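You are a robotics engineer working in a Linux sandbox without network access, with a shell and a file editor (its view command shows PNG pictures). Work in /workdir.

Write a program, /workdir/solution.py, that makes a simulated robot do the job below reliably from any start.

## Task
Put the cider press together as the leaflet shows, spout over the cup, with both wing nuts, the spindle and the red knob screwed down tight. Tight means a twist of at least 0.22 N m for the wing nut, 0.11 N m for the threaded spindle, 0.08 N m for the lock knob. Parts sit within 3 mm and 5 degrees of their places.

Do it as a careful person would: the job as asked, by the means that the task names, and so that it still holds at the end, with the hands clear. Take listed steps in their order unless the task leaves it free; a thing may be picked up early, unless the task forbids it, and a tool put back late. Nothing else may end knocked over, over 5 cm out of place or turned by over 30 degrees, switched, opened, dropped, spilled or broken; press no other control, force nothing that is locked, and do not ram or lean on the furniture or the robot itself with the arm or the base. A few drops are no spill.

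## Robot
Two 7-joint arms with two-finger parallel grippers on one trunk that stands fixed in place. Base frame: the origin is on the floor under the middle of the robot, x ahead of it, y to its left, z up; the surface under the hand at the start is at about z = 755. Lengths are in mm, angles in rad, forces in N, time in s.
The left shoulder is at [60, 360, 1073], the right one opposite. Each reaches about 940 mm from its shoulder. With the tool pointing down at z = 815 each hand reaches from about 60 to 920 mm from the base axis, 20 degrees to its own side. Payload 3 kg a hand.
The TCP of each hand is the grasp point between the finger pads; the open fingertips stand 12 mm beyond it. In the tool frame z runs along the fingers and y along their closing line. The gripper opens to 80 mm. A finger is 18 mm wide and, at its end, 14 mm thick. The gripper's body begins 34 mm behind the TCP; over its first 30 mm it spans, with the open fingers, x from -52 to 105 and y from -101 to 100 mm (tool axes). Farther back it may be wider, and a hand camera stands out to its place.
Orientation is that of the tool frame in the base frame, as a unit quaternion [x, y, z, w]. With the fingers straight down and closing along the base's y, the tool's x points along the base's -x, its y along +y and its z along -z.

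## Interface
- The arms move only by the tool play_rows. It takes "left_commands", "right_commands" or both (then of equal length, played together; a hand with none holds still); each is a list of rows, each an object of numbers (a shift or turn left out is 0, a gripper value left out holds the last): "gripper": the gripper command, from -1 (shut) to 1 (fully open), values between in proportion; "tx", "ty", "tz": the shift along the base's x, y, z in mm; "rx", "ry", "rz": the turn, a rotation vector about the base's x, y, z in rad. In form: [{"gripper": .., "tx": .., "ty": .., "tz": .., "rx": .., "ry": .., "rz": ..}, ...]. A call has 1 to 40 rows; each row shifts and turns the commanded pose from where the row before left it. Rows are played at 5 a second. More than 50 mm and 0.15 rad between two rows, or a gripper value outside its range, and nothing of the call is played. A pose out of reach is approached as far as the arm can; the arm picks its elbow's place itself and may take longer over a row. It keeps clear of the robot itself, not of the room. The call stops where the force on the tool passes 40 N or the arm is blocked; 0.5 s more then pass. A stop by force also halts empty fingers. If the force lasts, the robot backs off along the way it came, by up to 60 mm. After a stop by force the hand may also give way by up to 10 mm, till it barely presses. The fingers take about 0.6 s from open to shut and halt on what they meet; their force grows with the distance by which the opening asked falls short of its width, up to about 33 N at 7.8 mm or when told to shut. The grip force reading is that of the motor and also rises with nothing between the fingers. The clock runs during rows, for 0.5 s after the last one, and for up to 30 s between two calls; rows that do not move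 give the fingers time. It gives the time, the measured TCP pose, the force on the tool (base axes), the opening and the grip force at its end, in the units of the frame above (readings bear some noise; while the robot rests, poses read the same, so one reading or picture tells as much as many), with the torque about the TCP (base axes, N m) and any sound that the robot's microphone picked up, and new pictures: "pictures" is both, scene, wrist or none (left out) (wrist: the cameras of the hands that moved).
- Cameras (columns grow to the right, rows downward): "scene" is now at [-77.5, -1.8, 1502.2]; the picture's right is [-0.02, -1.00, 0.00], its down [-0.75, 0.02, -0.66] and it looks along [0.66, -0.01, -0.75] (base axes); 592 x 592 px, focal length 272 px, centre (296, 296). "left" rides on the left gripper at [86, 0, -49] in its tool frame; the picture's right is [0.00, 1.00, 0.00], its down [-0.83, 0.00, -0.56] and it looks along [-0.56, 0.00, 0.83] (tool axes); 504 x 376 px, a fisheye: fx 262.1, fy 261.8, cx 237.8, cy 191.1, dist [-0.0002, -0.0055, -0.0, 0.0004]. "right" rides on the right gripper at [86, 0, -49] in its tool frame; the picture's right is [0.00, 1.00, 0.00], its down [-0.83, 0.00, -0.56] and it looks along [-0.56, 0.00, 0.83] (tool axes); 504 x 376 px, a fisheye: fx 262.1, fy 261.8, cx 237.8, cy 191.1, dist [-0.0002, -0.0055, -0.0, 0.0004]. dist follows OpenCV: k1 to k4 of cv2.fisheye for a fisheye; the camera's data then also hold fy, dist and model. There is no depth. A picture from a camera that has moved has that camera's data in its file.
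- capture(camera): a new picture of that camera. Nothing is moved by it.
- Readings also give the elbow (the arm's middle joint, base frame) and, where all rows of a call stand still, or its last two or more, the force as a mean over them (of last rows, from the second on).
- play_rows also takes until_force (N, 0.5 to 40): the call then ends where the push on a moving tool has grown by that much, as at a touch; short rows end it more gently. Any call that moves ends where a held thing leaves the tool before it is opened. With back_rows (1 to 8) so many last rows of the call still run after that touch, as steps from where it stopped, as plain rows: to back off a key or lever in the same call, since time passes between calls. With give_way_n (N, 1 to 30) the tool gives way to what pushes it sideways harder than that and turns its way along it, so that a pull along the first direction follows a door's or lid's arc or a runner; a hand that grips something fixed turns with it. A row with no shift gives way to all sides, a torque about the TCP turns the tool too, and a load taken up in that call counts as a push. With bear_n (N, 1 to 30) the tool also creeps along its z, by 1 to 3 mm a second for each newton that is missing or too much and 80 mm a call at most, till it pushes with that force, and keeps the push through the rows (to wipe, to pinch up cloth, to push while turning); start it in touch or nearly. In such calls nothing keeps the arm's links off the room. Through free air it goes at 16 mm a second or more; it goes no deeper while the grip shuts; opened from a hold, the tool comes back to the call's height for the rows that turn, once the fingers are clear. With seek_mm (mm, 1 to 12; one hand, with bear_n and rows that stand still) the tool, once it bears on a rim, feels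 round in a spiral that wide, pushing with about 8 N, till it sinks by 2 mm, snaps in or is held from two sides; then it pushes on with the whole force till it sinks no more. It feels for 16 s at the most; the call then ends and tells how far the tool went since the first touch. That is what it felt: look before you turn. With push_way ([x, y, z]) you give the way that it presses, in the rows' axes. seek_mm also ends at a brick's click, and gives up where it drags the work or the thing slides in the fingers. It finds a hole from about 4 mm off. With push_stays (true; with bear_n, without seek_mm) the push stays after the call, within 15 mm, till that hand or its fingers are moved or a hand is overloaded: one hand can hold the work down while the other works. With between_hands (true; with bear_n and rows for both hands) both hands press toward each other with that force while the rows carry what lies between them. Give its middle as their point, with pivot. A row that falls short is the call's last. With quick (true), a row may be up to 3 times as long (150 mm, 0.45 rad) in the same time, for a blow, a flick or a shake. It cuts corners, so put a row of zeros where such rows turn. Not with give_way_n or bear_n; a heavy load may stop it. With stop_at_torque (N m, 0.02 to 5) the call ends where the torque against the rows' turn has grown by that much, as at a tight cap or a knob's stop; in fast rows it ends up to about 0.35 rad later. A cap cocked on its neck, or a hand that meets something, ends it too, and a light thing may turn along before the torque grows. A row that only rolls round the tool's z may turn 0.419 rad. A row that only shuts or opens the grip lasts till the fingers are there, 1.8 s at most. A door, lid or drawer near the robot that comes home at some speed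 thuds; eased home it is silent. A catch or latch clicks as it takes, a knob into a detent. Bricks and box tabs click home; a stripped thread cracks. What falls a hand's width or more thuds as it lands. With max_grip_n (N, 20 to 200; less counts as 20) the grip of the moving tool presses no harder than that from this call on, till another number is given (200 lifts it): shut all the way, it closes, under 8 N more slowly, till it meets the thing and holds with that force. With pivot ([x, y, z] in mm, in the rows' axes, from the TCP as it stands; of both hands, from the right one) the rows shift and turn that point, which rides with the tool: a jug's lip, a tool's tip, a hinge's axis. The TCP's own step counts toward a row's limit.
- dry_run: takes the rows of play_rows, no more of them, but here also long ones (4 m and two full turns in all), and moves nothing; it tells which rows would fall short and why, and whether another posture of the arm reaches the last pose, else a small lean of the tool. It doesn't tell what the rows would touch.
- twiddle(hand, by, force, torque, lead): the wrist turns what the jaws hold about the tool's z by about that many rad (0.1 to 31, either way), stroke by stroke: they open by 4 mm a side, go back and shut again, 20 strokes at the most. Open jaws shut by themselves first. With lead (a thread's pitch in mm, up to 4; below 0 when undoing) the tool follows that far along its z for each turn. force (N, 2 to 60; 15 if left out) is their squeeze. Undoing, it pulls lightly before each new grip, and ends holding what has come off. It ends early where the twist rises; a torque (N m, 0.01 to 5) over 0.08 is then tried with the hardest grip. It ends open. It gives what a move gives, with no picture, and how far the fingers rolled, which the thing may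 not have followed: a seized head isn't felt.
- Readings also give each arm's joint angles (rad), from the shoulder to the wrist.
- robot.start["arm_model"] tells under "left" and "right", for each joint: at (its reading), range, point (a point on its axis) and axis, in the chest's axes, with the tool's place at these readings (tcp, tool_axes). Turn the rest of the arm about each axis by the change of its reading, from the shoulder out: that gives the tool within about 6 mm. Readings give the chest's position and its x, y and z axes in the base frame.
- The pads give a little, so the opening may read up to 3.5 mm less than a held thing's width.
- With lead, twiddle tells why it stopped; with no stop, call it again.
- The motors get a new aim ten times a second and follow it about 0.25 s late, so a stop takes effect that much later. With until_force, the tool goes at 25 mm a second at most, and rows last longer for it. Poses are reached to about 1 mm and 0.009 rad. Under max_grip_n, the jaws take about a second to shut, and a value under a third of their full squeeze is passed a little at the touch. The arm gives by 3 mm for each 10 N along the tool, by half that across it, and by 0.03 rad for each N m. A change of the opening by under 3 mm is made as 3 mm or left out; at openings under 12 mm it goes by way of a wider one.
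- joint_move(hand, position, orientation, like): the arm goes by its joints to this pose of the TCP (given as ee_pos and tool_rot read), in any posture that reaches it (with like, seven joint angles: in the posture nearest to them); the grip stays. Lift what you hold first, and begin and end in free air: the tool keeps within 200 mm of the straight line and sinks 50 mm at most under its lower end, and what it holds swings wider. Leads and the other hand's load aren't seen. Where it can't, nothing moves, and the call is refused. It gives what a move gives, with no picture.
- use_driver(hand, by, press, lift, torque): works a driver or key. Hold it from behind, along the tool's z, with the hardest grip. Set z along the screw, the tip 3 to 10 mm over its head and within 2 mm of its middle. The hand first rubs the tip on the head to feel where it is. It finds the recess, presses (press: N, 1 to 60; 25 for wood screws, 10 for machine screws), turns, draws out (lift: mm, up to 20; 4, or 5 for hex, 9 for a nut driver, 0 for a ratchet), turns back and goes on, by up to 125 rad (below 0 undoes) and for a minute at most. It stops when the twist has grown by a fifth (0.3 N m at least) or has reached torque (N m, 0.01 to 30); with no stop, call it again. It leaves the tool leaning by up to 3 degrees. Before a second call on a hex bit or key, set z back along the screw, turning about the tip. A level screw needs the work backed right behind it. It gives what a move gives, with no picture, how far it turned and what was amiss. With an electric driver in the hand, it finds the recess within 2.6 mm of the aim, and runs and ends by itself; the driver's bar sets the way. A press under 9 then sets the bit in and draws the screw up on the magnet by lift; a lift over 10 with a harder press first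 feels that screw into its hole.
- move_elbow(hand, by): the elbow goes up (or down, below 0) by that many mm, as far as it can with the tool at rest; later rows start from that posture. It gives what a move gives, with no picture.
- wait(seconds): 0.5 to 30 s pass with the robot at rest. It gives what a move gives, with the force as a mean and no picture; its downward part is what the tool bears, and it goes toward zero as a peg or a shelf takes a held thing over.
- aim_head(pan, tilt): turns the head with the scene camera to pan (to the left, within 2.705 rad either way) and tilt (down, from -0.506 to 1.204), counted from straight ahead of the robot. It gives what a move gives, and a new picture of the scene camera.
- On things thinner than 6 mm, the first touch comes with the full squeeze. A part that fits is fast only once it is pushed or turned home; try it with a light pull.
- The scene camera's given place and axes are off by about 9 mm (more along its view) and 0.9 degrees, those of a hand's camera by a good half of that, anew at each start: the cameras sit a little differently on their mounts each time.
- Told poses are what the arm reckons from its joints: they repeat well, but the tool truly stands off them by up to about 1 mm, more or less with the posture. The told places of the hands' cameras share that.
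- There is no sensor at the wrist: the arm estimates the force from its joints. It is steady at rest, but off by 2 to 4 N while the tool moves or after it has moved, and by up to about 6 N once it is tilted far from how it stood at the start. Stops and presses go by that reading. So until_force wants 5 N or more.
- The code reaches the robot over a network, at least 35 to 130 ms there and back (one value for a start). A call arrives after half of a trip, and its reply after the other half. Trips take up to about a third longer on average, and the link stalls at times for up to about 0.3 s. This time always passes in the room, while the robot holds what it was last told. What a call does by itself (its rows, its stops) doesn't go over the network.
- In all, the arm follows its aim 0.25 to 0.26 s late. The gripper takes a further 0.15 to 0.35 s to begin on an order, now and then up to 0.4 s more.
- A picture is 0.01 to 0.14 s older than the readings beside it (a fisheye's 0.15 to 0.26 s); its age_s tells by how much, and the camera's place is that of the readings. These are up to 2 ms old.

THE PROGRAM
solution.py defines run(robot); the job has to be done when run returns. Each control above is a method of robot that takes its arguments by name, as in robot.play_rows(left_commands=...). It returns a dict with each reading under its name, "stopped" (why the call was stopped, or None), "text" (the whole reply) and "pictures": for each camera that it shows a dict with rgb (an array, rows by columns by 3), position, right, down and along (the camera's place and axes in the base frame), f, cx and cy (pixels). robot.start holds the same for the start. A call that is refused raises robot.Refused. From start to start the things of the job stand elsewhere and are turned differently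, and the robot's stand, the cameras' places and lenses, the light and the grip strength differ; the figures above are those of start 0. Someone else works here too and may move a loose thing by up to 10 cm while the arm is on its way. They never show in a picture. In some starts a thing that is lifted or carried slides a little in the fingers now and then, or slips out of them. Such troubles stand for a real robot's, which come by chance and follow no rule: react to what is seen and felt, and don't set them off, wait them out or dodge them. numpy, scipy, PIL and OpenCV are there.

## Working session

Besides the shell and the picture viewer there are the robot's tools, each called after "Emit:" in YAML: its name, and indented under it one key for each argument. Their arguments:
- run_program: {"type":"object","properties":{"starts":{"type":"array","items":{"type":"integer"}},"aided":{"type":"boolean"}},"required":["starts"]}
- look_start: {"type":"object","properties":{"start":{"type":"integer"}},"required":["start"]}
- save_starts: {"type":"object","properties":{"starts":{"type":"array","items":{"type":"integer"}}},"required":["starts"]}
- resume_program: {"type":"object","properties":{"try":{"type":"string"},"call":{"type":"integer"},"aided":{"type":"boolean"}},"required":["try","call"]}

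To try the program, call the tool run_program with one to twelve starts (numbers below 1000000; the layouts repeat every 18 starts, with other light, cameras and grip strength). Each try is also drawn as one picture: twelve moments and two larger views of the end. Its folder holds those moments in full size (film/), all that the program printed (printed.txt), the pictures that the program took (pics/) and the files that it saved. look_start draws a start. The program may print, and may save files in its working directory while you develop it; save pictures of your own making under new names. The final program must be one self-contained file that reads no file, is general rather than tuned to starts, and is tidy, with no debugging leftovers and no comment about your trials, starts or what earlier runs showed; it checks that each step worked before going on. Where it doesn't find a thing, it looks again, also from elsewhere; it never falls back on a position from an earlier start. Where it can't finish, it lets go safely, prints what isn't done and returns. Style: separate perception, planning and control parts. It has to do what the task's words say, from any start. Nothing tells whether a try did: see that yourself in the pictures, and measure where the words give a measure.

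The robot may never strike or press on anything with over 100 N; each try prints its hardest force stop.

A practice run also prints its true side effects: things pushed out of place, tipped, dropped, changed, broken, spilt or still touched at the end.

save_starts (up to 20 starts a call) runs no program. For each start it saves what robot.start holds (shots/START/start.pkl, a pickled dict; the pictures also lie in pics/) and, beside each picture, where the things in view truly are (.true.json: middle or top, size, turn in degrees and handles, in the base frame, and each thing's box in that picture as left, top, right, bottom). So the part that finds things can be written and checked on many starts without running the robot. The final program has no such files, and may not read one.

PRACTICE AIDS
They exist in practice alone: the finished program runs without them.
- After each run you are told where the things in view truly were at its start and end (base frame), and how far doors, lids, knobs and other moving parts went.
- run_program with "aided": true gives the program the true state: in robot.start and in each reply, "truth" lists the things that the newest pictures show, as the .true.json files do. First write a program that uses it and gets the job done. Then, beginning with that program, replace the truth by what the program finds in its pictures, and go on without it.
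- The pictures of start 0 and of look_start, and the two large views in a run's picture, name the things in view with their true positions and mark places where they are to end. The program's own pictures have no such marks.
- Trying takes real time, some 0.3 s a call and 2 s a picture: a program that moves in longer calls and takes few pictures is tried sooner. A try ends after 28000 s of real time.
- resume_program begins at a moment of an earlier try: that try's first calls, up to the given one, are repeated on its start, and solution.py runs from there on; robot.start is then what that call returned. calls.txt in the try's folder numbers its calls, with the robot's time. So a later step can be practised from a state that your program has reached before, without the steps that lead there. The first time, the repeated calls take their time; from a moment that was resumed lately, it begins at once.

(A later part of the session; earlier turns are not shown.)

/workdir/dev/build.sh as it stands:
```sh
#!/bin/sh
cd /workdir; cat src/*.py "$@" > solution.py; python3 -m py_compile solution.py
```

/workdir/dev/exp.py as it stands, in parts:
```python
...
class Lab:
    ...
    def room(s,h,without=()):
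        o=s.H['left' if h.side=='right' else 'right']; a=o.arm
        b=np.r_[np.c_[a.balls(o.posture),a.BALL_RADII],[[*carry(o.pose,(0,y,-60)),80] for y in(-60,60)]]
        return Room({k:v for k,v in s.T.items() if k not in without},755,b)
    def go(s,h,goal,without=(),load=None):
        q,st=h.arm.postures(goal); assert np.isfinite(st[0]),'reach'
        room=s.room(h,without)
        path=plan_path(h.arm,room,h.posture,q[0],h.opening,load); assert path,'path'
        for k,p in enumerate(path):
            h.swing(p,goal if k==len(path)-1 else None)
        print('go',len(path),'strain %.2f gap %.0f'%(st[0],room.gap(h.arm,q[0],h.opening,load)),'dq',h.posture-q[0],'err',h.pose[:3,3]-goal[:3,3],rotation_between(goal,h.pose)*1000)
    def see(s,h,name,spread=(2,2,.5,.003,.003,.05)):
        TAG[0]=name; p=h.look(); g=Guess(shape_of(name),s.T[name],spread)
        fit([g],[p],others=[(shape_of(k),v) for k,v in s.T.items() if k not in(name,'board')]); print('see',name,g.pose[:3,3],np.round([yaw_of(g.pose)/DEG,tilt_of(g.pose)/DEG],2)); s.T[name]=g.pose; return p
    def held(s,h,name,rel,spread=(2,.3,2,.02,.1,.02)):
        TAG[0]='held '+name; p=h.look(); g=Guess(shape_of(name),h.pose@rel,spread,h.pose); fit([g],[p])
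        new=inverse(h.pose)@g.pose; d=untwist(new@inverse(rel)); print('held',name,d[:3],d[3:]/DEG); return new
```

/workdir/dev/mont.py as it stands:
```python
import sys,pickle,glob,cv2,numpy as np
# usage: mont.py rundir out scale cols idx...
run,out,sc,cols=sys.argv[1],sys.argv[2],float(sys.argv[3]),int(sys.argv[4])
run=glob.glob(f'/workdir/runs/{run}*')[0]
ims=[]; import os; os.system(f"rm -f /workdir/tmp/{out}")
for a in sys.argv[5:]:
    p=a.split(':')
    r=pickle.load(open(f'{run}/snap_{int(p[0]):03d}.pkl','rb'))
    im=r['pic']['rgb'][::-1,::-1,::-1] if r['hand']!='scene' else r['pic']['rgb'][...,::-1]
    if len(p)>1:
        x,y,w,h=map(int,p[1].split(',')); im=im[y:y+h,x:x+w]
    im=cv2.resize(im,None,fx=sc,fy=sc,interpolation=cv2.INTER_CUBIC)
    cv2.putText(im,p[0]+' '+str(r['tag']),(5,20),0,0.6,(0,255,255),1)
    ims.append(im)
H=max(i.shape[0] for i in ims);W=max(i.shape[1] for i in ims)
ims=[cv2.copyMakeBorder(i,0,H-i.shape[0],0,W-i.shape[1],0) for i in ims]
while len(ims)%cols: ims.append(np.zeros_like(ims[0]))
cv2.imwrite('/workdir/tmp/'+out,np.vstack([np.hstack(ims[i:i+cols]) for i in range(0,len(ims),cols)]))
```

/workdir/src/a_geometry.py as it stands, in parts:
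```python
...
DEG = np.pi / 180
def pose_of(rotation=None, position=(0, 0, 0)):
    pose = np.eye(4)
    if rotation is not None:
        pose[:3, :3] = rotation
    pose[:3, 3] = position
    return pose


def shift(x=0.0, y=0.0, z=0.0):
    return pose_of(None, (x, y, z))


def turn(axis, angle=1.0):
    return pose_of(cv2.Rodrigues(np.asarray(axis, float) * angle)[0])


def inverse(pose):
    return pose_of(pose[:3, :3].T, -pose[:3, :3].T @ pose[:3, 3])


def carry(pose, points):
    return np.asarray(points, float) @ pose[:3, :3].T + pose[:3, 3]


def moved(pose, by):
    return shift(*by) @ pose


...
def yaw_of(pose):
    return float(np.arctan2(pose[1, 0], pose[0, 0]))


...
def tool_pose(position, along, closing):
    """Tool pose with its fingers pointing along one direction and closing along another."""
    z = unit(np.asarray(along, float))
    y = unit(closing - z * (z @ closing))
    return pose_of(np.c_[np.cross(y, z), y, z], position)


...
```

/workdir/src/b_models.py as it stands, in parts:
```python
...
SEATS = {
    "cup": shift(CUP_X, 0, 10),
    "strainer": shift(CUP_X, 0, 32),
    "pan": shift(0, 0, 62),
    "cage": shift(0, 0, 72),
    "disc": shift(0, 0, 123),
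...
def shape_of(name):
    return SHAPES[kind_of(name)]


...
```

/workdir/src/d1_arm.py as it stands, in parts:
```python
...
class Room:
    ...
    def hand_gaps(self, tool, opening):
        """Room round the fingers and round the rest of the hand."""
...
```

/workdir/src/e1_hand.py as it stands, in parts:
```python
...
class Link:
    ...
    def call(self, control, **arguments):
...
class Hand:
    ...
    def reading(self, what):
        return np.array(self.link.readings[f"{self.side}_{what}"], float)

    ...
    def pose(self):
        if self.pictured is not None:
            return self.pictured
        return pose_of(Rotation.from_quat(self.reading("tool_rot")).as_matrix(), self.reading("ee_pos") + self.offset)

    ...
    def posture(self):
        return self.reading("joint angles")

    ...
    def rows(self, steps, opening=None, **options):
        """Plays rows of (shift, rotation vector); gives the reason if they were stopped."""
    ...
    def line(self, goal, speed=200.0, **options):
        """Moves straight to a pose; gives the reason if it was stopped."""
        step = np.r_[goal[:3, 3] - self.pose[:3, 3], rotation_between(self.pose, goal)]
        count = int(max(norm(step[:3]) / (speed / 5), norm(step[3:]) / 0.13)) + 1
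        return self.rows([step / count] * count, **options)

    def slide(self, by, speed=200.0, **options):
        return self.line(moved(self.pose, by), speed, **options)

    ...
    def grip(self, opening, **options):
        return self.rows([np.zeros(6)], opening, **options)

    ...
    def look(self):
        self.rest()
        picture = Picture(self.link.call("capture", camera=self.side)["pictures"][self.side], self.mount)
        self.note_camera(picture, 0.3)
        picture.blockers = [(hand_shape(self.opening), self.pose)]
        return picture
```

```bash
cd /workdir; head -12 runs/017*/printed.txt | cut -c1-620; python3 dev/mont.py 017 a.png 1.0 3 0 2 3 4 6 7;  tail -1 runs/017*/calls.txt
```

```text
go 3 strain 0.57 gap 60 dq [-0.04  0.    0.05  0.   -0.    0.02 -0.  ] err [-0.03  0.03 -0.24] [ 0.11 -1.83 -4.49]
go 1 strain 0.15 gap 11 dq [-0.03  0.    0.04  0.   -0.02 -0.01  0.01] err [-0.2  -0.21 -0.08] [ 0.89 -0.66 -0.63]
held spindle [ 0.28  0.14 -0.19] [ 0.07 -0.68  0.83]
[[ -0.    -0.12   0.99 -68.07]
 [ -1.     0.06   0.    -0.61]
 [ -0.06  -0.99  -0.12   8.98]
 [  0.     0.     0.     1.  ]]
  #8 386.3 play_rows r [648.2, -19.8, 1060.6] F[-1.1, -0.5, 0.7] T[0.44, 0.45, 0.04] o24.8 g25.7
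err [ 0.41  0.04 -5.01]
   TRUE cross beam [649.0, -21.0, 972.0] -91.0 0
   TRUE threaded spindle [649.0, -21.0, 1039.0] 178.0 0
  #14 392.3 play_rows r [648.2, -20.3, 1014.3] F[-1.7, -0.9, 0.1] T[0.3, 0.35, 0.09] o24.8 g25.9 stopped in row 2 (right hand): the force on the tool changed by as much as was asked; the commanded pose now lies on the row's line, as far along as the tool got
248 402.8 s wait
```

View /workdir/tmp/a.png

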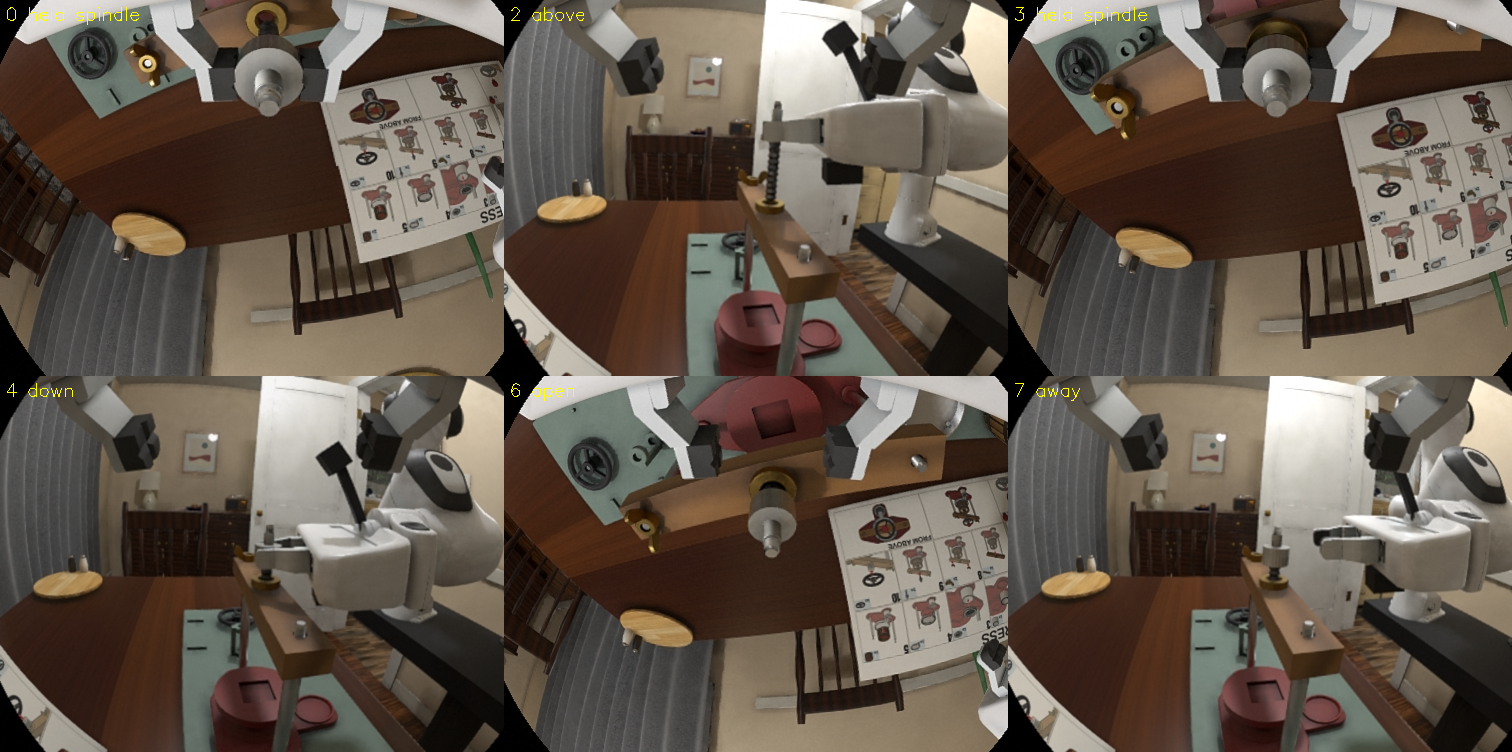

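```bash
cd /workdir; cat > dev/x6.py <<'E'
def tr(L,n):
    L.link.call('wait',seconds=.5)
    return [(t['centre'],t['yaw']) for t in L.link.readings['truth'] if n in t['name']]
def run(robot):
    L=Lab(robot); R=L.H['right']; Lf=L.H['left']; T=L.T; T['beam']=T['frame']@SEATS['beam']; T['nut 2']=T['frame']@SEATS['nut 1']
    T['spindle']=T['frame']@shift(-.7,0,174.5)
    L.go(Lf,tool_pose((400,460,1100),-Z,Y))
    g=tool_pose(carry(T['spindle'],(0,0,76)),-Z,Y)
    L.go(R,moved(g,(0,0,50))); L.see(R,'spindle',(1,1,2,.02,.02,.001)); N=T['spindle']
    g=tool_pose(carry(N,(0,0,76)),-Z,Y)
    R.line(g,100,opening=34); R.look(); print(R.pose[:3,3]-g[:3,3],R.posture)
    def roll(a,dz=0,**o):
        n=int(abs(a)/.4)+1
        return R.rows([(0,0,dz/n,0,0,-a/n)]*n,**o)
    for k in range(6):
        roll(-3.2-R.posture[6]); R.grip(0); print('gripped',R.opening,tr(L,'spindle'),R.posture,R.pose[:3,3])
        for j in range(6):
            s=roll(.8,-.8/6.283*4); print(s,R.reading('wrist_torque'),R.force,tr(L,'spindle'),'%.1f'%(yaw_of(R.pose)/DEG),R.pose[:3,3],R.opening)
        R.grip(34)
    R.look()
E
sh dev/build.sh dev/exp.py dev/x1.py dev/x6.py
```

```text
(no output)
```

Emit:
resume_program:
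  try: "017_start11"
  call: 248
  aided: true

```text
start 11: the program ran to its end; ended at 538 s after 109 calls; force stops 0; side effects: none; picture: runs/018_start11/film.png
truly, at the start (base frame, mm): enamel juice cup middle [530.0, 145.0, 787.0], turned -90.0 degrees; cup strainer middle [456.0, 232.0, 768.0], turned 171.0 degrees; spouted pan middle [662.0, 190.0, 786.0], turned -90.0 degrees; slatted cage middle [699.0, 358.0, 804.0], turned 153.0 degrees; pressing disc middle [473.0, 368.0, 785.0], turned 31.0 degrees; cross beam middle [720.0, -290.0, 790.0], turned -90.0 degrees; hand wheel middle [620.0, -335.0, 785.0], turned -90.0 degrees; wing nut middle [453.0, -199.0, 763.0], turned -133.0 degrees; wing nut middle [438.0, -262.0, 763.0], turned 154.0 degrees; threaded spindle middle [580.0, -187.0, 778.0], turned 101.0 degrees; lock knob middle [484.0, -143.0, 782.0], turned -1.0 degrees; press frame middle [618.0, -20.0, 877.0], turned -90.0 degrees; cider making board middle [615.0, -20.0, 793.0], turned -90.0 degrees
truly, at the end (base frame, mm): enamel juice cup middle [530.0, 145.0, 787.0], turned -90.0 degrees; cup strainer middle [456.0, 232.0, 768.0], turned 171.0 degrees; spouted pan middle [662.0, 190.0, 786.0], turned -90.0 degrees; slatted cage middle [699.0, 358.0, 804.0], turned 153.0 degrees; pressing disc middle [470.0, 368.0, 784.0], turned 33.0 degrees; cross beam middle [649.0, -21.0, 972.0], turned -91.0 degrees; hand wheel middle [619.0, -335.0, 785.0], turned -90.0 degrees; wing nut middle [453.0, -199.0, 763.0], turned -133.0 degrees; wing nut middle [647.0, -121.0, 989.0], turned 2.0 degrees; threaded spindle middle [649.0, -21.0, 983.0], turned -34.0 degrees; lock knob middle [484.0, -143.0, 782.0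], turned -1.0 degrees; press frame middle [617.0, -20.0, 877.0], turned -91.0 degrees; cider making board middle [615.0, -20.0, 793.0], turned -90.0 degrees; leaflet middle [940.0, 232.0, 888.0], turned -87.0 degrees
0, 987.0], 117.0)] 163.2 [ 650.51  -22.52 1011.19] 24.8
None [0.07 0.17 0.04] [ 1.3 -1.1  5.2] [([649.0, -21.0, 987.0], 71.0)] 117.2 [ 650.11  -22.92 1010.99] 24.8
gripped 25.5 [([649.0, -21.0, 987.0], 71.0)] [-0.01  0.55  0.66  1.58 -0.36  1.14 -2.98] [ 649.71  -22.42 1008.49]
None [ 0.21 -0.01  0.  ] [-0.9 -0.9 -0.4] [([649.0, -21.0, 987.0], 25.0)] -13.1 [ 649.61  -22.32 1008.29] 25.5
None [ 0.21 -0.09  0.09] [-1.6 -1.2  3.1] [([649.0, -21.0, 986.0], -20.0)] -58.9 [ 649.71  -22.22 1008.09] 25.5
None [-0.04 -0.04  0.13] [-1.1 -1.   2.1] [([649.0, -21.0, 986.0], -67.0)] -105.1 [ 650.11  -22.32 1007.89] 25.5
None [0.28 0.05 0.06] [-0.3 -2.   2.3] [([649.0, -21.0, 986.0], -112.0)] -150.7 [ 650.21  -22.42 1007.69] 25.5
None [0.3  0.09 0.03] [-0.4 -2.7  3.5] [([649.0, -21.0, 986.0], -158.0)] 163.4 [ 650.31  -22.52 1007.49] 25.5
None [0.16 0.13 0.13] [-1.2 -0.7  3.5] [([649.0, -21.0, 985.0], 156.0)] 117.5 [ 650.11  -22.32 1007.19] 25.5
gripped 25.5 [([649.0, -21.0, 985.0], 156.0)] [-0.02  0.55  0.67  1.59 -0.38  1.13 -2.96] [ 649.81  -22.72 1005.29]
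None [0.24 0.16 0.08] [-0.1 -1.7  1.5] [([649.0, -21.0, 985.0], 110.0)] -13.3 [ 649.71  -22.42 1004.99] 25.5
None [ 0.04  0.18 -0.03] [0.2 1.9 2.1] [([649.0, -21.0, 985.0], 64.0)] -59.3 [ 649.91  -22.02 1004.69] 25.5
None [ 0.26 -0.09  0.08] [-0.6 -0.9  1.9] [([649.0, -21.0, 985.0], 19.0)] -105.2 [ 650.21  -22.02 1004.49] 25.5
None [0.11 0.08 0.01] [ 1.3 -0.4  3.4] [([649.0, -21.0, 985.0], -27.0)] -151.0 [ 650.31  -22.12 1004.29] 25.5
None [ 0.13 -0.07  0.04] [ 1.3 -1.2  3.3] [([649.0, -21.0, 984.0], -73.0)] 163.0 [ 650.21  -22.52 1004.29] 25.5
None [0.14 0.09 0.13] [-2.2 -2.5  4.1] [([649.0, -21.0, 984.0], -119.0)] 117.2 [ 650.11  -22.72 1004.09] 25.5
gripped 25.5 [([649.0, -21.0, 984.0], -119.0)] [-0.03  0.56  0.68  1.59 -0.38  1.12 -2.97] [ 649.91  -22.42 1001.19]
None [0.14 0.04 0.13] [ 0.1 -0.7 -1.1] [([649.0, -21.0, 984.0], -165.0)] -13.0 [ 649.81  -22.32 1000.99] 25.5
None [0.09 0.06 0.13] [-1.7 -0.6  2.2] [([649.0, -21.0, 984.0], 149.0)] -58.9 [ 649.91  -22.22 1000.79] 25.5
None [0.09 0.06 0.06] [-0.4  1.4  1.7] [([649.0, -21.0, 984.0], 103.0)] -104.8 [ 650.01  -22.32 1000.49] 25.5
None [ 0.13 -0.05  0.07] [-0.6 -1.4  2.8] [([649.0, -21.0, 983.0], 58.0)] -150.7 [ 650.11  -22.32 1000.29] 25.5
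None [0.14 0.17 0.14] [-0.3 -1.2  2.6] [([649.0, -21.0, 983.0], 12.0)] 163.4 [ 650.11  -22.42 1000.09] 25.5
None [ 0.05  0.2  -0.01] [ 0.1 -0.9  2.3] [([649.0, -21.0, 983.0], -34.0)] 117.8 [ 650.21  -22.42 1000.09] 25.5
```

```bash
cd /workdir; head -36 runs/018*/printed.txt | cut -c1-620; tail -1 runs/018*/calls.txt
```

```text
go 1 strain 0.21 gap 60 dq [ 0. -0. -0.  0.  0. -0.  0.] err [-0.22  0.05 -0.03] [-4. -4.  4.]
go 4 strain 0.10 gap 25 dq [-0.01  0.    0.02 -0.   -0.01  0.01  0.01] err [-0.05  0.05 -0.08] [-4.  2. -2.]
see spindle [649.88 -22.67 943.4 ] [0.08 0.34]
[-0.06  0.14 -0.09] [ 0.45  0.44  0.09  1.59 -0.04  1.1   0.55]
gripped 25.5 [([649.0, -21.0, 991.0], 178.0)] [-0.    0.53  0.65  1.58 -0.35  1.15 -3.02] [ 649.31  -22.32 1019.19]
None [0.04 0.18 0.03] [ 1.8 -0.7 -1.4] [([649.0, -21.0, 990.0], 132.0)] -11.3 [ 649.21  -21.72 1018.99] 25.5
None [ 0.4  -0.04  0.03] [-0.3 -0.3  1.4] [([649.0, -21.0, 990.0], 87.0)] -57.0 [ 649.81  -21.32 1018.99] 25.5
None [0.16 0.1  0.05] [4.3 3.5 0.6] [([649.0, -21.0, 990.0], 40.0)] -103.0 [ 650.51  -21.32 1018.69] 25.5
None [ 0.19 -0.17 -0.22] [1.7 2.  0.9] [([649.0, -21.0, 990.0], -5.0)] -148.7 [ 651.21  -21.52 1018.59] 25.5
None [ 0.28 -0.04  0.17] [ 2.1 -0.4  0.8] [([649.0, -21.0, 990.0], -51.0)] 165.4 [ 651.21  -22.32 1018.39] 25.5
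None [0.16 0.12 0.15] [ 1.4 -1.8  3.8] [([649.0, -21.0, 989.0], -97.0)] 119.5 [ 650.71  -23.12 1018.29] 25.5
gripped 25.2 [([649.0, -21.0, 989.0], -97.0)] [ 0.02  0.53  0.62  1.58 -0.34  1.15 -3.  ] [ 649.61  -22.52 1015.79]
None [0.24 0.07 0.08] [ 0.3 -1.3  1.1] [([649.0, -21.0, 989.0], -143.0)] -13.2 [ 649.61  -22.02 1015.59] 25.2
None [ 0.11  0.02 -0.02] [0.8 1.7 3.1] [([649.0, -21.0, 989.0], 171.0)] -59.1 [ 650.11  -21.62 1015.69] 25.2
None [-0.03  0.16  0.05] [ 3.6  5.3 -0.7] [([649.0, -21.0, 989.0], 125.0)] -105.2 [ 650.51  -21.62 1015.39] 25.2
None [ 0.02 -0.05  0.13] [2.1 1.9 1.7] [([649.0, -21.0, 988.0], 79.0)] -150.9 [ 650.71  -21.92 1014.99] 25.2
None [ 0.2   0.12 -0.01] [2.5 0.6 4.1] [([649.0, -21.0, 988.0], 33.0)] 163.3 [ 650.61  -22.42 1014.79] 25.2
None [-0.01  0.08  0.06] [0.5 1.  3.6] [([649.0, -21.0, 988.0], -13.0)] 117.1 [ 650.31  -22.72 1014.69] 25.2
gripped 24.8 [([649.0, -21.0, 988.0], -14.0)] [ 0.    0.54  0.64  1.58 -0.35  1.14 -2.98] [ 649.71  -22.62 1012.49]
None [ 0.24  0.09 -0.02] [ 0.6 -1.4  2.2] [([649.0, -21.0, 988.0], -59.0)] -13.0 [ 649.51  -21.92 1012.19] 24.8
None [0.07 0.   0.14] [-0.7  2.   2.2] [([649.0, -21.0, 988.0], -106.0)] -59.2 [ 649.81  -21.62 1011.99] 24.8
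None [-0.03  0.07 -0.01] [3.5 4.  1.1] [([649.0, -21.0, 987.0], -151.0)] -104.8 [ 650.31  -21.62 1011.99] 24.8
None [ 0.14 -0.11 -0.04] [ 1.6 -0.1  3.7] [([649.0, -21.0, 987.0], 163.0)] -151.0 [ 650.71  -22.02 1011.79] 24.8
None [ 0.12 -0.16  0.02] [0.2 0.7 4. ] [([649.0, -21.0, 987.0], 117.0)] 163.2 [ 650.51  -22.52 1011.19] 24.8
None [0.07 0.17 0.04] [ 1.3 -1.1  5.2] [([649.0, -21.0, 987.0], 71.0)] 117.2 [ 650.11  -22.92 1010.99] 24.8
gripped 25.5 [([649.0, -21.0, 987.0], 71.0)] [-0.01  0.55  0.66  1.58 -0.36  1.14 -2.98] [ 649.71  -22.42 1008.49]
None [ 0.21 -0.01  0.  ] [-0.9 -0.9 -0.4] [([649.0, -21.0, 987.0], 25.0)] -13.1 [ 649.61  -22.32 1008.29] 25.5
None [ 0.21 -0.09  0.09] [-1.6 -1.2  3.1] [([649.0, -21.0, 986.0], -20.0)] -58.9 [ 649.71  -22.22 1008.09] 25.5
None [-0.04 -0.04  0.13] [-1.1 -1.   2.1] [([649.0, -21.0, 986.0], -67.0)] -105.1 [ 650.11  -22.32 1007.89] 25.5
None [0.28 0.05 0.06] [-0.3 -2.   2.3] [([649.0, -21.0, 986.0], -112.0)] -150.7 [ 650.21  -22.42 1007.69] 25.5
None [0.3  0.09 0.03] [-0.4 -2.7  3.5] [([649.0, -21.0, 986.0], -158.0)] 163.4 [ 650.31  -22.52 1007.49] 25.5
None [0.16 0.13 0.13] [-1.2 -0.7  3.5] [([649.0, -21.0, 985.0], 156.0)] 117.5 [ 650.11  -22.32 1007.19] 25.5
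gripped 25.5 [([649.0, -21.0, 985.0], 156.0)] [-0.02  0.55  0.67  1.59 -0.38  1.13 -2.96] [ 649.81  -22.72 1005.29]
None [0.24 0.16 0.08] [-0.1 -1.7  1.5] [([649.0, -21.0, 985.0], 110.0)] -13.3 [ 649.71  -22.42 1004.99] 25.5
None [ 0.04  0.18 -0.03] [0.2 1.9 2.1] [([649.0, -21.0, 985.0], 64.0)] -59.3 [ 649.91  -22.02 1004.69] 25.5
None [ 0.26 -0.09  0.08] [-0.6 -0.9  1.9] [([649.0, -21.0, 985.0], 19.0)] -105.2 [ 650.21  -22.02 1004.49] 25.5
357 537.5 s capture
```

```bash
cd /workdir; cat > dev/x6.py <<'E'
def tr(L,n):
    L.link.call('wait',seconds=.5)
    return [(t['centre'],t['yaw']) for t in L.link.readings['truth'] if n in t['name']]
def run(robot):
    L=Lab(robot); R=L.H['right']; Lf=L.H['left']; T=L.T
    R.slide((0,0.7,9))
    def roll(a,dz=0,**o):
        n=int(abs(a)/.4)+1
        return R.rows([(0,0,dz/n,0,0,-a/n)]*n,**o)
    for k in range(7):
        roll(-3.0-R.posture[6]); R.grip(0); a=tr(L,'spindle'); print('gripped',R.opening,a,R.posture,R.pose[:3,3]); y0=yaw_of(R.pose)
        s=roll(4.6,-4.6/6.283*1.75,stop_at_torque=.3); b=tr(L,'spindle'); 
        print(s,R.reading('wrist_torque'),R.force,b,'hand %.1f part %.1f'%(((y0-yaw_of(R.pose))/DEG)%360,(a[0][1]-b[0][1])%360),R.pose[:3,3],R.opening)
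        if s or abs(((y0-yaw_of(R.pose))/DEG)%360-(a[0][1]-b[0][1])%360)>5: break
        R.grip(34)
    R.grip(34); roll(-2.0-R.posture[6]); R.grip(0)
    for j in range(8):
        s=roll(-.1); print('back',R.reading('wrist_torque'),tr(L,'spindle'),'%.1f'%(yaw_of(R.pose)/DEG))
    for j in range(20):
        s=roll(.1); print('on',R.reading('wrist_torque'),tr(L,'spindle'),'%.1f'%(yaw_of(R.pose)/DEG),R.opening)
    R.grip(40); R.slide((0,0,60)); R.look()
E
sh dev/build.sh dev/exp.py dev/x1.py dev/x6.py
```

```text
(no output)
```

Emit:
resume_program:
  try: "018_start11"
  call: 357
  aided: true

```text
start 11: the program ran to its end; ended at 625 s after 82 calls; force stops 0; side effects: none; picture: runs/019_start11/film.png
truly, at the start (base frame, mm): enamel juice cup middle [530.0, 145.0, 787.0], turned -90.0 degrees; cup strainer middle [456.0, 232.0, 768.0], turned 171.0 degrees; spouted pan middle [662.0, 190.0, 786.0], turned -90.0 degrees; slatted cage middle [699.0, 358.0, 804.0], turned 153.0 degrees; pressing disc middle [473.0, 368.0, 785.0], turned 31.0 degrees; cross beam middle [720.0, -290.0, 790.0], turned -90.0 degrees; hand wheel middle [620.0, -335.0, 785.0], turned -90.0 degrees; wing nut middle [453.0, -199.0, 763.0], turned -133.0 degrees; wing nut middle [438.0, -262.0, 763.0], turned 154.0 degrees; threaded spindle middle [580.0, -187.0, 778.0], turned 101.0 degrees; lock knob middle [484.0, -143.0, 782.0], turned -1.0 degrees; press frame middle [618.0, -20.0, 877.0], turned -90.0 degrees; cider making board middle [615.0, -20.0, 793.0], turned -90.0 degrees
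truly, at the end (base frame, mm): enamel juice cup middle [530.0, 145.0, 787.0], turned -90.0 degrees; cup strainer middle [456.0, 232.0, 768.0], turned 171.0 degrees; spouted pan middle [662.0, 190.0, 786.0], turned -90.0 degrees; slatted cage middle [699.0, 358.0, 804.0], turned 153.0 degrees; pressing disc middle [469.0, 368.0, 784.0], turned 33.0 degrees; cross beam middle [649.0, -21.0, 972.0], turned -91.0 degrees; hand wheel middle [619.0, -335.0, 785.0], turned -90.0 degrees; wing nut middle [453.0, -199.0, 763.0], turned -133.0 degrees; wing nut middle [647.0, -121.0, 989.0], turned 2.0 degrees; threaded spindle middle [649.0, -21.0, 981.0], turned 163.0 degrees; lock knob middle [484.0, -143.0, 782.0], turned -1.0 degrees; press frame middle [617.0, -20.0, 877.0], turned -92.0 degrees; cider making board middle [615.0, -20.0, 793.0], turned -90.0 degrees; leaflet middle [940.0, 232.0, 888.0], turned -87.0 degrees
31  -22.24 1006.02]
None [0.19 0.04 0.25] [-0.2 -1.2 -0.3] [([649.0, -21.0, 981.0], 163.0)] hand 263.1 part 261.0 [ 649.51  -21.74 1004.82] 24.8
gripped 25.5 [([649.0, -21.0, 981.0], 163.0)] [ 0.    0.55  0.64  1.59 -0.36  1.13 -2.78] [ 649.91  -22.44 1004.52]
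  #18 566.8 play_rows r [649.6, -21.1, 1005.0] F[1.6, -2.9, -1.8] T[0.23, 0.14, 0.11] o25.2 g26.2 stopped in row 2 (right hand): the torque grew by the amount asked; the commanded pose is now the measured one
stopped in row 2 (right hand): the torque grew by the amount asked; the commanded pose is now the measured one [0.26 0.14 0.17] [ 1.4 -1.8 -1.2] [([649.0, -21.0, 981.0], 180.0)] hand 1.4 part 343.0 [ 650.41  -22.04 1004.82] 25.2
back [ 0.27 -0.04 -0.05] [([649.0, -21.0, 981.0], -174.0)] -18.2
back [0.16 0.06 0.21] [([649.0, -21.0, 981.0], -169.0)] -12.5
back [0.37 0.27 0.12] [([649.0, -21.0, 981.0], -163.0)] -6.8
back [0.26 0.14 0.06] [([649.0, -21.0, 981.0], -157.0)] -0.9
back [0.33 0.2  0.02] [([649.0, -21.0, 981.0], -152.0)] 4.7
back [ 0.34 -0.03  0.05] [([649.0, -21.0, 981.0], -146.0)] 10.6
back [0.29 0.1  0.15] [([649.0, -21.0, 981.0], -140.0)] 16.4
back [ 0.13  0.01 -0.05] [([649.0, -21.0, 981.0], -134.0)] 22.1
on [ 0.21  0.04 -0.04] [([649.0, -21.0, 981.0], -140.0)] 16.3 25.5
on [0.06 0.11 0.1 ] [([649.0, -21.0, 981.0], -146.0)] 10.6 25.5
on [0.16 0.14 0.12] [([649.0, -21.0, 981.0], -152.0)] 4.7 25.5
on [0.27 0.15 0.07] [([649.0, -21.0, 981.0], -157.0)] -1.0 25.5
on [0.18 0.02 0.08] [([649.0, -21.0, 981.0], -163.0)] -6.8 25.5
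on [0.08 0.21 0.06] [([649.0, -21.0, 981.0], -168.0)] -12.2 25.5
on [-0.03  0.14  0.09] [([649.0, -21.0, 981.0], -174.0)] -17.9 25.5
on [-0.01  0.14  0.15] [([649.0, -21.0, 981.0], -180.0)] -23.5 25.5
on [0.14 0.06 0.14] [([649.0, -21.0, 981.0], 175.0)] -29.1 25.5
on [0.28 0.05 0.34] [([649.0, -21.0, 981.0], 169.0)] -35.0 25.5
on [0.35 0.13 0.34] [([649.0, -21.0, 981.0], 163.0)] -40.9 25.5
on [ 0.23 -0.13  0.38] [([649.0, -21.0, 981.0], 163.0)] -46.2 25.9
on [ 0.14 -0.13  0.43] [([649.0, -21.0, 981.0], 163.0)] -51.8 25.5
on [ 0.03 -0.05  0.35] [([649.0, -21.0, 981.0], 163.0)] -58.0 25.2
on [0.24 0.03 0.59] [([649.0, -21.0, 981.0], 163.0)] -63.2 25.2
on [0.12 0.1  0.46] [([649.0, -21.0, 981.0], 163.0)] -69.0 25.5
on [ 0.23 -0.06  0.33] [([649.0, -21.0, 981.0], 163.0)] -74.7 25.5
on [0.08 0.03 0.32] [([649.0, -21.0, 981.0], 163.0)] -80.8 25.5
on [0.28 0.1  0.18] [([649.0, -21.0, 981.0], 163.0)] -86.7 25.5
on [0.31 0.01 0.43] [([649.0, -21.0, 981.0], 163.0)] -92.1 25.2
```

```bash
cd /workdir; head -16 runs/019*/printed.txt | cut -c1-620; tail -1 runs/019*/calls.txt
```

```text
gripped 25.5 [([649.0, -21.0, 983.0], -33.0)] [ 0.01  0.55  0.64  1.59 -0.35  1.13 -2.78] [ 650.61  -22.34 1006.82]
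None [ 0.21 -0.01  0.02] [-0.6 -1.4 -1.2] [([649.0, -21.0, 982.0], 63.0)] hand 263.4 part 264.0 [ 649.71  -22.04 1005.62] 25.5
gripped 25.2 [([649.0, -21.0, 982.0], 64.0)] [ 0.01  0.55  0.64  1.58 -0.36  1.13 -2.78] [ 650.31  -22.24 1006.02]
None [0.19 0.04 0.25] [-0.2 -1.2 -0.3] [([649.0, -21.0, 981.0], 163.0)] hand 263.1 part 261.0 [ 649.51  -21.74 1004.82] 24.8
gripped 25.5 [([649.0, -21.0, 981.0], 163.0)] [ 0.    0.55  0.64  1.59 -0.36  1.13 -2.78] [ 649.91  -22.44 1004.52]
  #18 566.8 play_rows r [649.6, -21.1, 1005.0] F[1.6, -2.9, -1.8] T[0.23, 0.14, 0.11] o25.2 g26.2 stopped in row 2 (right hand): the torque grew by the amount asked; the commanded pose is now the measured one
stopped in row 2 (right hand): the torque grew by the amount asked; the commanded pose is now the measured one [0.26 0.14 0.17] [ 1.4 -1.8 -1.2] [([649.0, -21.0, 981.0], 180.0)] hand 1.4 part 343.0 [ 650.41  -22.04 1004.82] 25.2
back [ 0.27 -0.04 -0.05] [([649.0, -21.0, 981.0], -174.0)] -18.2
back [0.16 0.06 0.21] [([649.0, -21.0, 981.0], -169.0)] -12.5
back [0.37 0.27 0.12] [([649.0, -21.0, 981.0], -163.0)] -6.8
back [0.26 0.14 0.06] [([649.0, -21.0, 981.0], -157.0)] -0.9
back [0.33 0.2  0.02] [([649.0, -21.0, 981.0], -152.0)] 4.7
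back [ 0.34 -0.03  0.05] [([649.0, -21.0, 981.0], -146.0)] 10.6
back [0.29 0.1  0.15] [([649.0, -21.0, 981.0], -140.0)] 16.4
back [ 0.13  0.01 -0.05] [([649.0, -21.0, 981.0], -134.0)] 22.1
on [ 0.21  0.04 -0.04] [([649.0, -21.0, 981.0], -140.0)] 16.3 25.5
439 624.7 s capture
```

```bash
cd /workdir
cat > dev/x7.py <<'E'
def tr(L,n):
    L.link.call('wait',seconds=.5)
    return [(t['centre'],t['yaw'],t['tilt']) for t in L.link.readings['truth'] if n in t['name']]
def pick(L,R,name,grasp,opening,spread=(3,3,.5,.01,.01,.05),lift=60):
    T=L.T
    R.grip(opening)
    g=T[name]@grasp
    L.go(R,moved(g,-80*g[:3,2])); L.see(R,name,spread); g=T[name]@grasp; print('gaps',L.room(R,[name]).hand_gaps(g,opening))
    VERBOSE[0]=True
    R.line(moved(g,-25*g[:3,2])); R.line(g,until_force=10); R.grip(0); rel=inverse(R.pose)@T[name]; print(tr(L,name))
    R.slide((0,0,lift),100); print(tr(L,name)); rel=L.held(R,name,rel,(2,1,2,.1,.1,.1)); del T[name]; VERBOSE[0]=False
    return rel
def place(L,R,name,rel,seat,opening,above=40,near=15):
    goal=seat@inverse(rel)
    L.go(R,moved(goal,(0,0,above)),load=(shape_of(name),rel))
    rel=L.held(R,name,rel,(1,1,1,.05,.05,.05)); goal=seat@inverse(rel); VERBOSE[0]=True
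    R.line(moved(goal,(0,0,near)),100); R.look(); print('err',goal[:3,3]-R.pose[:3,3],tr(L,name))
    R.line(moved(goal,(0,0,-6)),until_force=6); print('left',goal[:3,3]-R.pose[:3,3],tr(L,name))
    if opening: R.grip(opening); R.slide((0,0,50),100); R.look(); print(tr(L,name))
    L.T[name]=seat; VERBOSE[0]=False
def roll(R,a,dz=0,**o):
    n=int(abs(a)/.4)+1
    return R.rows([(0,0,dz/n,0,0,-a/n)]*n,**o)
E
cat > dev/x8.py <<'E'
def run(robot):
    L=Lab(robot); R=L.H['right']; Lf=L.H['left']; T=L.T; T['beam']=T['frame']@SEATS['beam']; T['nut 2']=T['frame']@SEATS['nut 1']
    T['spindle']=T['frame']@shift(-.7,-1.4,166); L.see(R,'spindle',(1,1,2,.002,.002,.001)); print(T['wheel'])
    rel=pick(L,R,'wheel',tool_pose((17.85,0,13.5),-Z,X),70)
    seat=shift(*carry(T['spindle'],(0,0,78)))@pose_of((R.pose@rel)[:3,:3]); seat=shift(*seat[:3,3])@turn(Z,yaw_of(seat))
    place(L,R,'wheel',rel,seat,70,above=50,near=26)
    T['knob']=shift(484,-143,767)
    rel=pick(L,R,'knob',tool_pose((0,0,24),-Z,Y),45,spread=(3,3,.5,.01,.01,.001))
    seat=shift(*carry(T['spindle'],(0,0,95)))@turn(Z,yaw_of(R.pose@rel))
    place(L,R,'knob',rel,seat,0,above=30,near=8)
    R.grip(40); print(tr(L,'knob'))
    for k in range(9):
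        roll(R,-3.0-R.posture[6]); R.grip(0); a=tr(L,'knob'); print('gripped',R.opening,a,R.pose[:3,3]); y0=yaw_of(R.pose)
        s=roll(R,4.6,-4.6/6.283*1.0); b=tr(L,'knob'); 
        print(s,R.reading('wrist_torque'),R.force,b,'hand %.1f part %.1f'%(((y0-yaw_of(R.pose))/DEG)%360,(a[0][1]-b[0][1])%360),R.pose[:3,3],R.opening,tr(L,'wheel'),tr(L,'spindle'),L.link.readings.get('sound'))
        R.grip(40)
        if s or abs(((y0-yaw_of(R.pose))/DEG)%360-(a[0][1]-b[0][1])%360)>15: break
    R.slide((0,0,60)); R.look()
E
sh dev/build.sh dev/exp.py dev/x7.py dev/x8.py
```

```text
(no output)
```

Emit:
resume_program:
  try: "019_start11"
  call: 439
  aided: true

```text
start 11: the program ran to its end; ended at 705 s after 71 calls; force stops 0; side effects: none; picture: runs/020_start11/film.png
truly, at the start (base frame, mm): enamel juice cup middle [530.0, 145.0, 787.0], turned -90.0 degrees; cup strainer middle [456.0, 232.0, 768.0], turned 171.0 degrees; spouted pan middle [662.0, 190.0, 786.0], turned -90.0 degrees; slatted cage middle [699.0, 358.0, 804.0], turned 153.0 degrees; pressing disc middle [473.0, 368.0, 785.0], turned 31.0 degrees; cross beam middle [720.0, -290.0, 790.0], turned -90.0 degrees; hand wheel middle [620.0, -335.0, 785.0], turned -90.0 degrees; wing nut middle [453.0, -199.0, 763.0], turned -133.0 degrees; wing nut middle [438.0, -262.0, 763.0], turned 154.0 degrees; threaded spindle middle [580.0, -187.0, 778.0], turned 101.0 degrees; lock knob middle [484.0, -143.0, 782.0], turned -1.0 degrees; press frame middle [618.0, -20.0, 877.0], turned -90.0 degrees; cider making board middle [615.0, -20.0, 793.0], turned -90.0 degrees
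truly, at the end (base frame, mm): enamel juice cup middle [530.0, 145.0, 787.0], turned -90.0 degrees; cup strainer middle [456.0, 232.0, 768.0], turned 171.0 degrees; spouted pan middle [662.0, 190.0, 786.0], turned -90.0 degrees; slatted cage middle [699.0, 358.0, 804.0], turned 153.0 degrees; pressing disc middle [469.0, 368.0, 784.0], turned 33.0 degrees; cross beam middle [655.0, -24.0, 972.0], turned -87.0 degrees; hand wheel middle [655.0, -24.0, 1016.0], turned -95.0 degrees; wing nut middle [453.0, -199.0, 763.0], turned -133.0 degrees; wing nut middle [660.0, -124.0, 989.0], turned 7.0 degrees; threaded spindle middle [655.0, -24.0, 981.0], turned 167.0 degrees; lock knob middle [526.0, 104.0, 782.0], turned 7.0 degrees; press frame middle [623.0, -25.0, 877.0], turned -87.0 degrees; cider making board middle [615.0, -20.0, 793.0], turned -90.0 degrees
01, -0.12, 0.15] o60.7 g26.0
err [  0.22  -0.13 -26.4 ] [([650.0, -22.0, 1043.0], -90.0, 1)]
  #27 654.4 play_rows r [648.4, -39.4, 1023.7] F[-0.7, -1.7, -1.7] T[0.28, 0.05, 0.23] o60.7 g25.8 stopped in row 1 (right hand): the force on the tool changed by as much as was asked; the commanded pose now lies on the row's line, as far along as the tool got
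left [ 0.5  -0.4   0.37] [([650.0, -22.0, 1016.0], -90.0, 0)]
  #29 656.6 play_rows r [649.1, -39.9, 1023.3] F[0.7, -2.4, -0.4] T[0.22, 0.16, 0.09] o69.9 g0.1 left_mean force: [-0.54, -0.83, 0.16] right_mean force: [-1.47, -2.02, -0.36]
  #30 657.8 play_rows r [649.0, -39.5, 1072.9] F[-0.5, 0.2, -0.7] T[-0.05, 0.05, 0.13] o69.9 g0.1
[([650.0, -22.0, 1016.0], -90.0, 0)]
go 3 strain 0.20 gap 60 dq [-0.    0.    0.01  0.   -0.01 -0.    0.01] err [-0.08  0.59 -0.33] [-2. -2.  2.]
see knob [ 483.88 -144.16  767.04] [0.   0.01]
gaps (np.float64(12.034169473748193), np.float64(52.26790518814398))
  #40 670.0 play_rows r [483.7, -143.9, 816.3] F[-1.4, 0.0, 0.4] T[0.16, 0.08, 0.09] o44.8 g0.1
  #41 671.5 play_rows r [483.1, -142.9, 790.4] F[-1.2, 0.2, -1.7] T[0.15, 0.06, 0.13] o44.8 g0.0
  #42 672.7 play_rows r [483.0, -143.0, 790.4] F[-1.2, 0.2, -1.6] T[0.18, 0.06, 0.08] o29.2 g26.3 left_mean force: [-0.29, -1.44, 0.76] right_mean force: [-1.27, 0.18, -1.61]
[([484.0, -143.0, 782.0], -1.0, 0)]
  #44 675.0 play_rows r [482.9, -142.7, 850.8] F[-1.7, -1.2, -1.7] T[0.32, -0.13, 0.0] o29.2 g26.1
[([483.0, -143.0, 842.0], -1.0, 0)]
held knob [-0.62 -0.18  0.17] [ 0.13 -0.49  0.25]
go 3 strain 0.10 gap 60 dq [-0.04 -0.    0.05  0.01 -0.02 -0.01  0.02] err [ 0.13  0.57 -0.49] [ 1.41 -4.47 -1.69]
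held knob [ 0.01 -0.53  0.  ] [ 1.5  12.54  0.26]
  #53 683.6 play_rows r [648.7, -20.6, 1059.7] F[-0.2, -1.4, -0.9] T[0.28, 0.13, 0.12] o28.9 g26.6
err [-0.04 -0.73 -8.26] [([648.0, -20.0, 1051.0], -1.0, 19)]
  #57 687.1 play_rows r [647.4, -20.7, 1048.4] F[-0.5, -1.3, -1.0] T[0.5, 0.13, 0.19] o28.9 g26.1 stopped in row 1 (right hand): the force on the tool changed by as much as was asked; the commanded pose now lies on the row's line, as far along as the tool got
left [ 1.3  -0.43  3.  ] [([647.0, -21.0, 1039.0], -1.0, 19)]
[([617.0, -22.0, 1037.0], -87.0, 90)]
gripped 0.0 [([526.0, 104.0, 782.0], 7.0, 90)] [ 649.5   -22.45 1048.18]
None [0.09 0.23 0.04] [ 0.3  0.4 -1.4] [([526.0, 104.0, 782.0], 7.0, 90)] hand 263.5 part 0.0 [ 649.1   -22.75 1046.78] 0.0 [([655.0, -24.0, 1016.0], -95.0, 0)] [([655.0, -24.0, 981.0], 167.0, 0)] None
```

```bash
cd /workdir; head -52 runs/020*/printed.txt | cut -c1-330; tail -1 runs/020*/calls.txt; python3 dev/mont.py 020 a.png 1.0 3 1 2 3 5 7 10
```

```text
see spindle [650.32 -22.91 932.78] [0.08 0.11]
[[   0.      1.     -0.    620.58]
 [  -1.      0.      0.   -336.42]
 [   0.      0.      1.    779.1 ]
 [   0.      0.      0.      1.  ]]
go 3 strain 0.30 gap 60 dq [ 0.01 -0.   -0.    0.    0.01  0.   -0.  ] err [-0.   -0.29 -0.43] [ 1.18  4.2  -0.9 ]
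see wheel [ 619.22 -335.88  777.76] [-89.6    0.68]
gaps (np.float64(11.882669831511066), np.float64(31.54990513817458))
  #10 635.6 play_rows r [618.7, -351.2, 816.2] F[-0.4, -0.9, 0.0] T[0.2, 0.01, 0.11] o69.9 g0.0
  #11 637.1 play_rows r [619.1, -353.1, 792.3] F[-0.7, 0.2, -1.1] T[0.02, 0.06, 0.12] o69.9 g0.0
  #12 638.8 play_rows r [618.6, -353.5, 792.3] F[-0.7, 0.3, -1.0] T[-0.01, -0.05, 0.1] o60.7 g25.2 left_mean force: [0.11, -2.28, 2.12] right_mean force: [-0.64, 0.57, -0.88]
[([619.0, -336.0, 785.0], -90.0, 0)]
  #14 641.2 play_rows r [618.0, -353.3, 851.8] F[0.2, -1.5, -4.0] T[0.28, 0.03, 0.09] o60.7 g25.7
[([619.0, -336.0, 844.0], -90.0, 0)]
held wheel [ 0.83  0.91 -0.96] [ 0.75 -0.39  0.52]
go 3 strain 0.14 gap 32 dq [ 0.01 -0.   -0.01  0.    0.    0.    0.  ] err [-0.38  0.45 -0.5 ] [-0.52  1.11 -0.74]
held wheel [-0.3  -0.05  0.04] [-0.27 -0.13 -0.19]
  #23 650.3 play_rows r [648.7, -39.7, 1050.3] F[-2.2, 0.0, -4.8] T[-0.01, -0.12, 0.15] o60.7 g26.0
err [  0.22  -0.13 -26.4 ] [([650.0, -22.0, 1043.0], -90.0, 1)]
  #27 654.4 play_rows r [648.4, -39.4, 1023.7] F[-0.7, -1.7, -1.7] T[0.28, 0.05, 0.23] o60.7 g25.8 stopped in row 1 (right hand): the force on the tool changed by as much as was asked; the commanded pose now lies on the row's line, as far along as the tool got
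left [ 0.5  -0.4   0.37] [([650.0, -22.0, 1016.0], -90.0, 0)]
  #29 656.6 play_rows r [649.1, -39.9, 1023.3] F[0.7, -2.4, -0.4] T[0.22, 0.16, 0.09] o69.9 g0.1 left_mean force: [-0.54, -0.83, 0.16] right_mean force: [-1.47, -2.02, -0.36]
  #30 657.8 play_rows r [649.0, -39.5, 1072.9] F[-0.5, 0.2, -0.7] T[-0.05, 0.05, 0.13] o69.9 g0.1
[([650.0, -22.0, 1016.0], -90.0, 0)]
go 3 strain 0.20 gap 60 dq [-0.    0.    0.01  0.   -0.01 -0.    0.01] err [-0.08  0.59 -0.33] [-2. -2.  2.]
see knob [ 483.88 -144.16  767.04] [0.   0.01]
gaps (np.float64(12.034169473748193), np.float64(52.26790518814398))
  #40 670.0 play_rows r [483.7, -143.9, 816.3] F[-1.4, 0.0, 0.4] T[0.16, 0.08, 0.09] o44.8 g0.1
  #41 671.5 play_rows r [483.1, -142.9, 790.4] F[-1.2, 0.2, -1.7] T[0.15, 0.06, 0.13] o44.8 g0.0
  #42 672.7 play_rows r [483.0, -143.0, 790.4] F[-1.2, 0.2, -1.6] T[0.18, 0.06, 0.08] o29.2 g26.3 left_mean force: [-0.29, -1.44, 0.76] right_mean force: [-1.27, 0.18, -1.61]
[([484.0, -143.0, 782.0], -1.0, 0)]
  #44 675.0 play_rows r [482.9, -142.7, 850.8] F[-1.7, -1.2, -1.7] T[0.32, -0.13, 0.0] o29.2 g26.1
[([483.0, -143.0, 842.0], -1.0, 0)]
held knob [-0.62 -0.18  0.17] [ 0.13 -0.49  0.25]
go 3 strain 0.10 gap 60 dq [-0.04 -0.    0.05  0.01 -0.02 -0.01  0.02] err [ 0.13  0.57 -0.49] [ 1.41 -4.47 -1.69]
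held knob [ 0.01 -0.53  0.  ] [ 1.5  12.54  0.26]
  #53 683.6 play_rows r [648.7, -20.6, 1059.7] F[-0.2, -1.4, -0.9] T[0.28, 0.13, 0.12] o28.9 g26.6
err [-0.04 -0.73 -8.26] [([648.0, -20.0, 1051.0], -1.0, 19)]
  #57 687.1 play_rows r [647.4, -20.7, 1048.4] F[-0.5, -1.3, -1.0] T[0.5, 0.13, 0.19] o28.9 g26.1 stopped in row 1 (right hand): the force on the tool changed by as much as was asked; the commanded pose now lies on the row's line, as far along as the tool got
left [ 1.3  -0.43  3.  ] [([647.0, -21.0, 1039.0], -1.0, 19)]
[([617.0, -22.0, 1037.0], -87.0, 90)]
gripped 0.0 [([526.0, 104.0, 782.0], 7.0, 90)] [ 649.5   -22.45 1048.18]
None [0.09 0.23 0.04] [ 0.3  0.4 -1.4] [([526.0, 104.0, 782.0], 7.0, 90)] hand 263.5 part 0.0 [ 649.1   -22.75 1046.78] 0.0 [([655.0, -24.0, 1016.0], -95.0, 0)] [([655.0, -24.0, 981.0], 167.0, 0)] None
510 704.6 s capture
```

View /workdir/tmp/a.png

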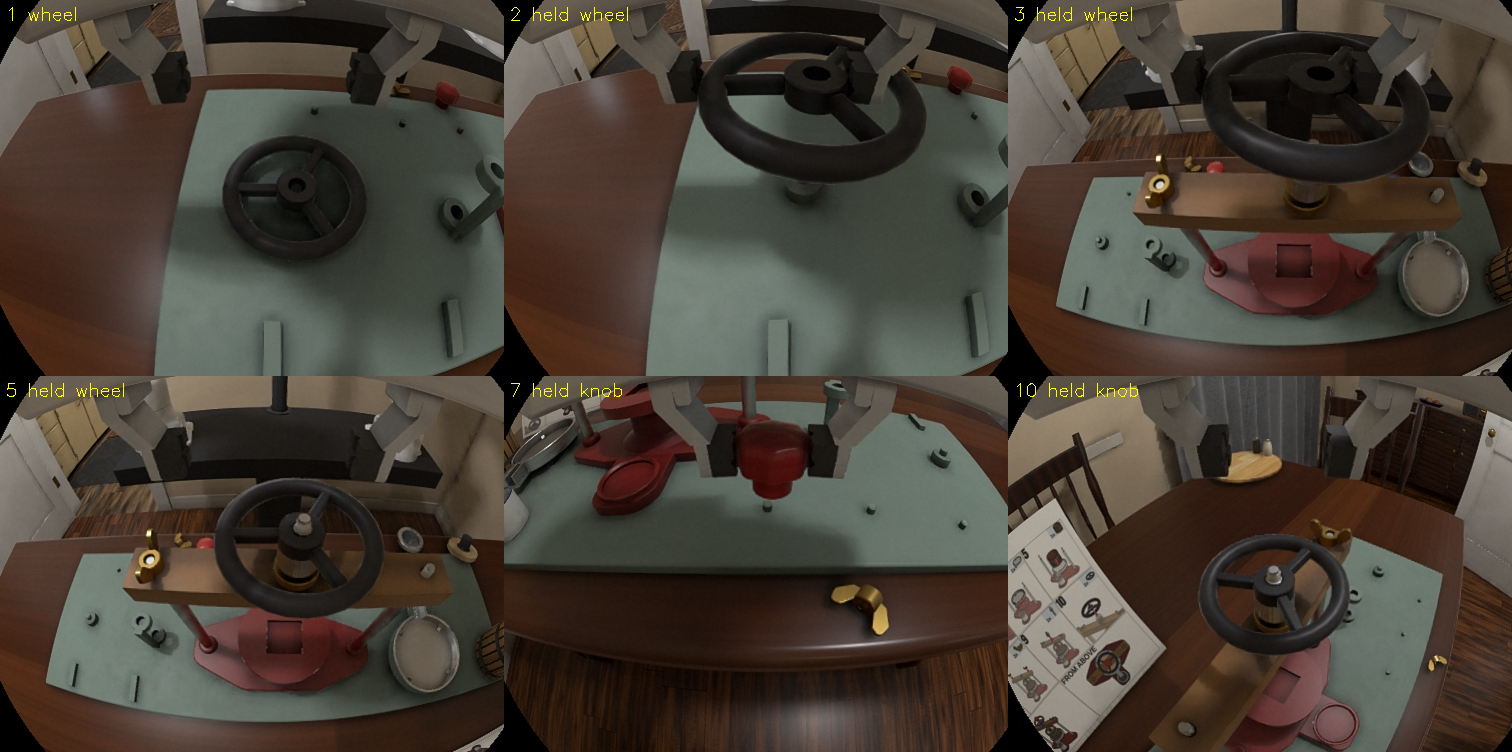

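```bash
cd /workdir; python3 dev/mont.py 020 a.png 3.0 4 6:200,120,130,130 7:200,20,130,130 8:200,20,130,130 9:200,20,130,130
```

```text
(no output)
```

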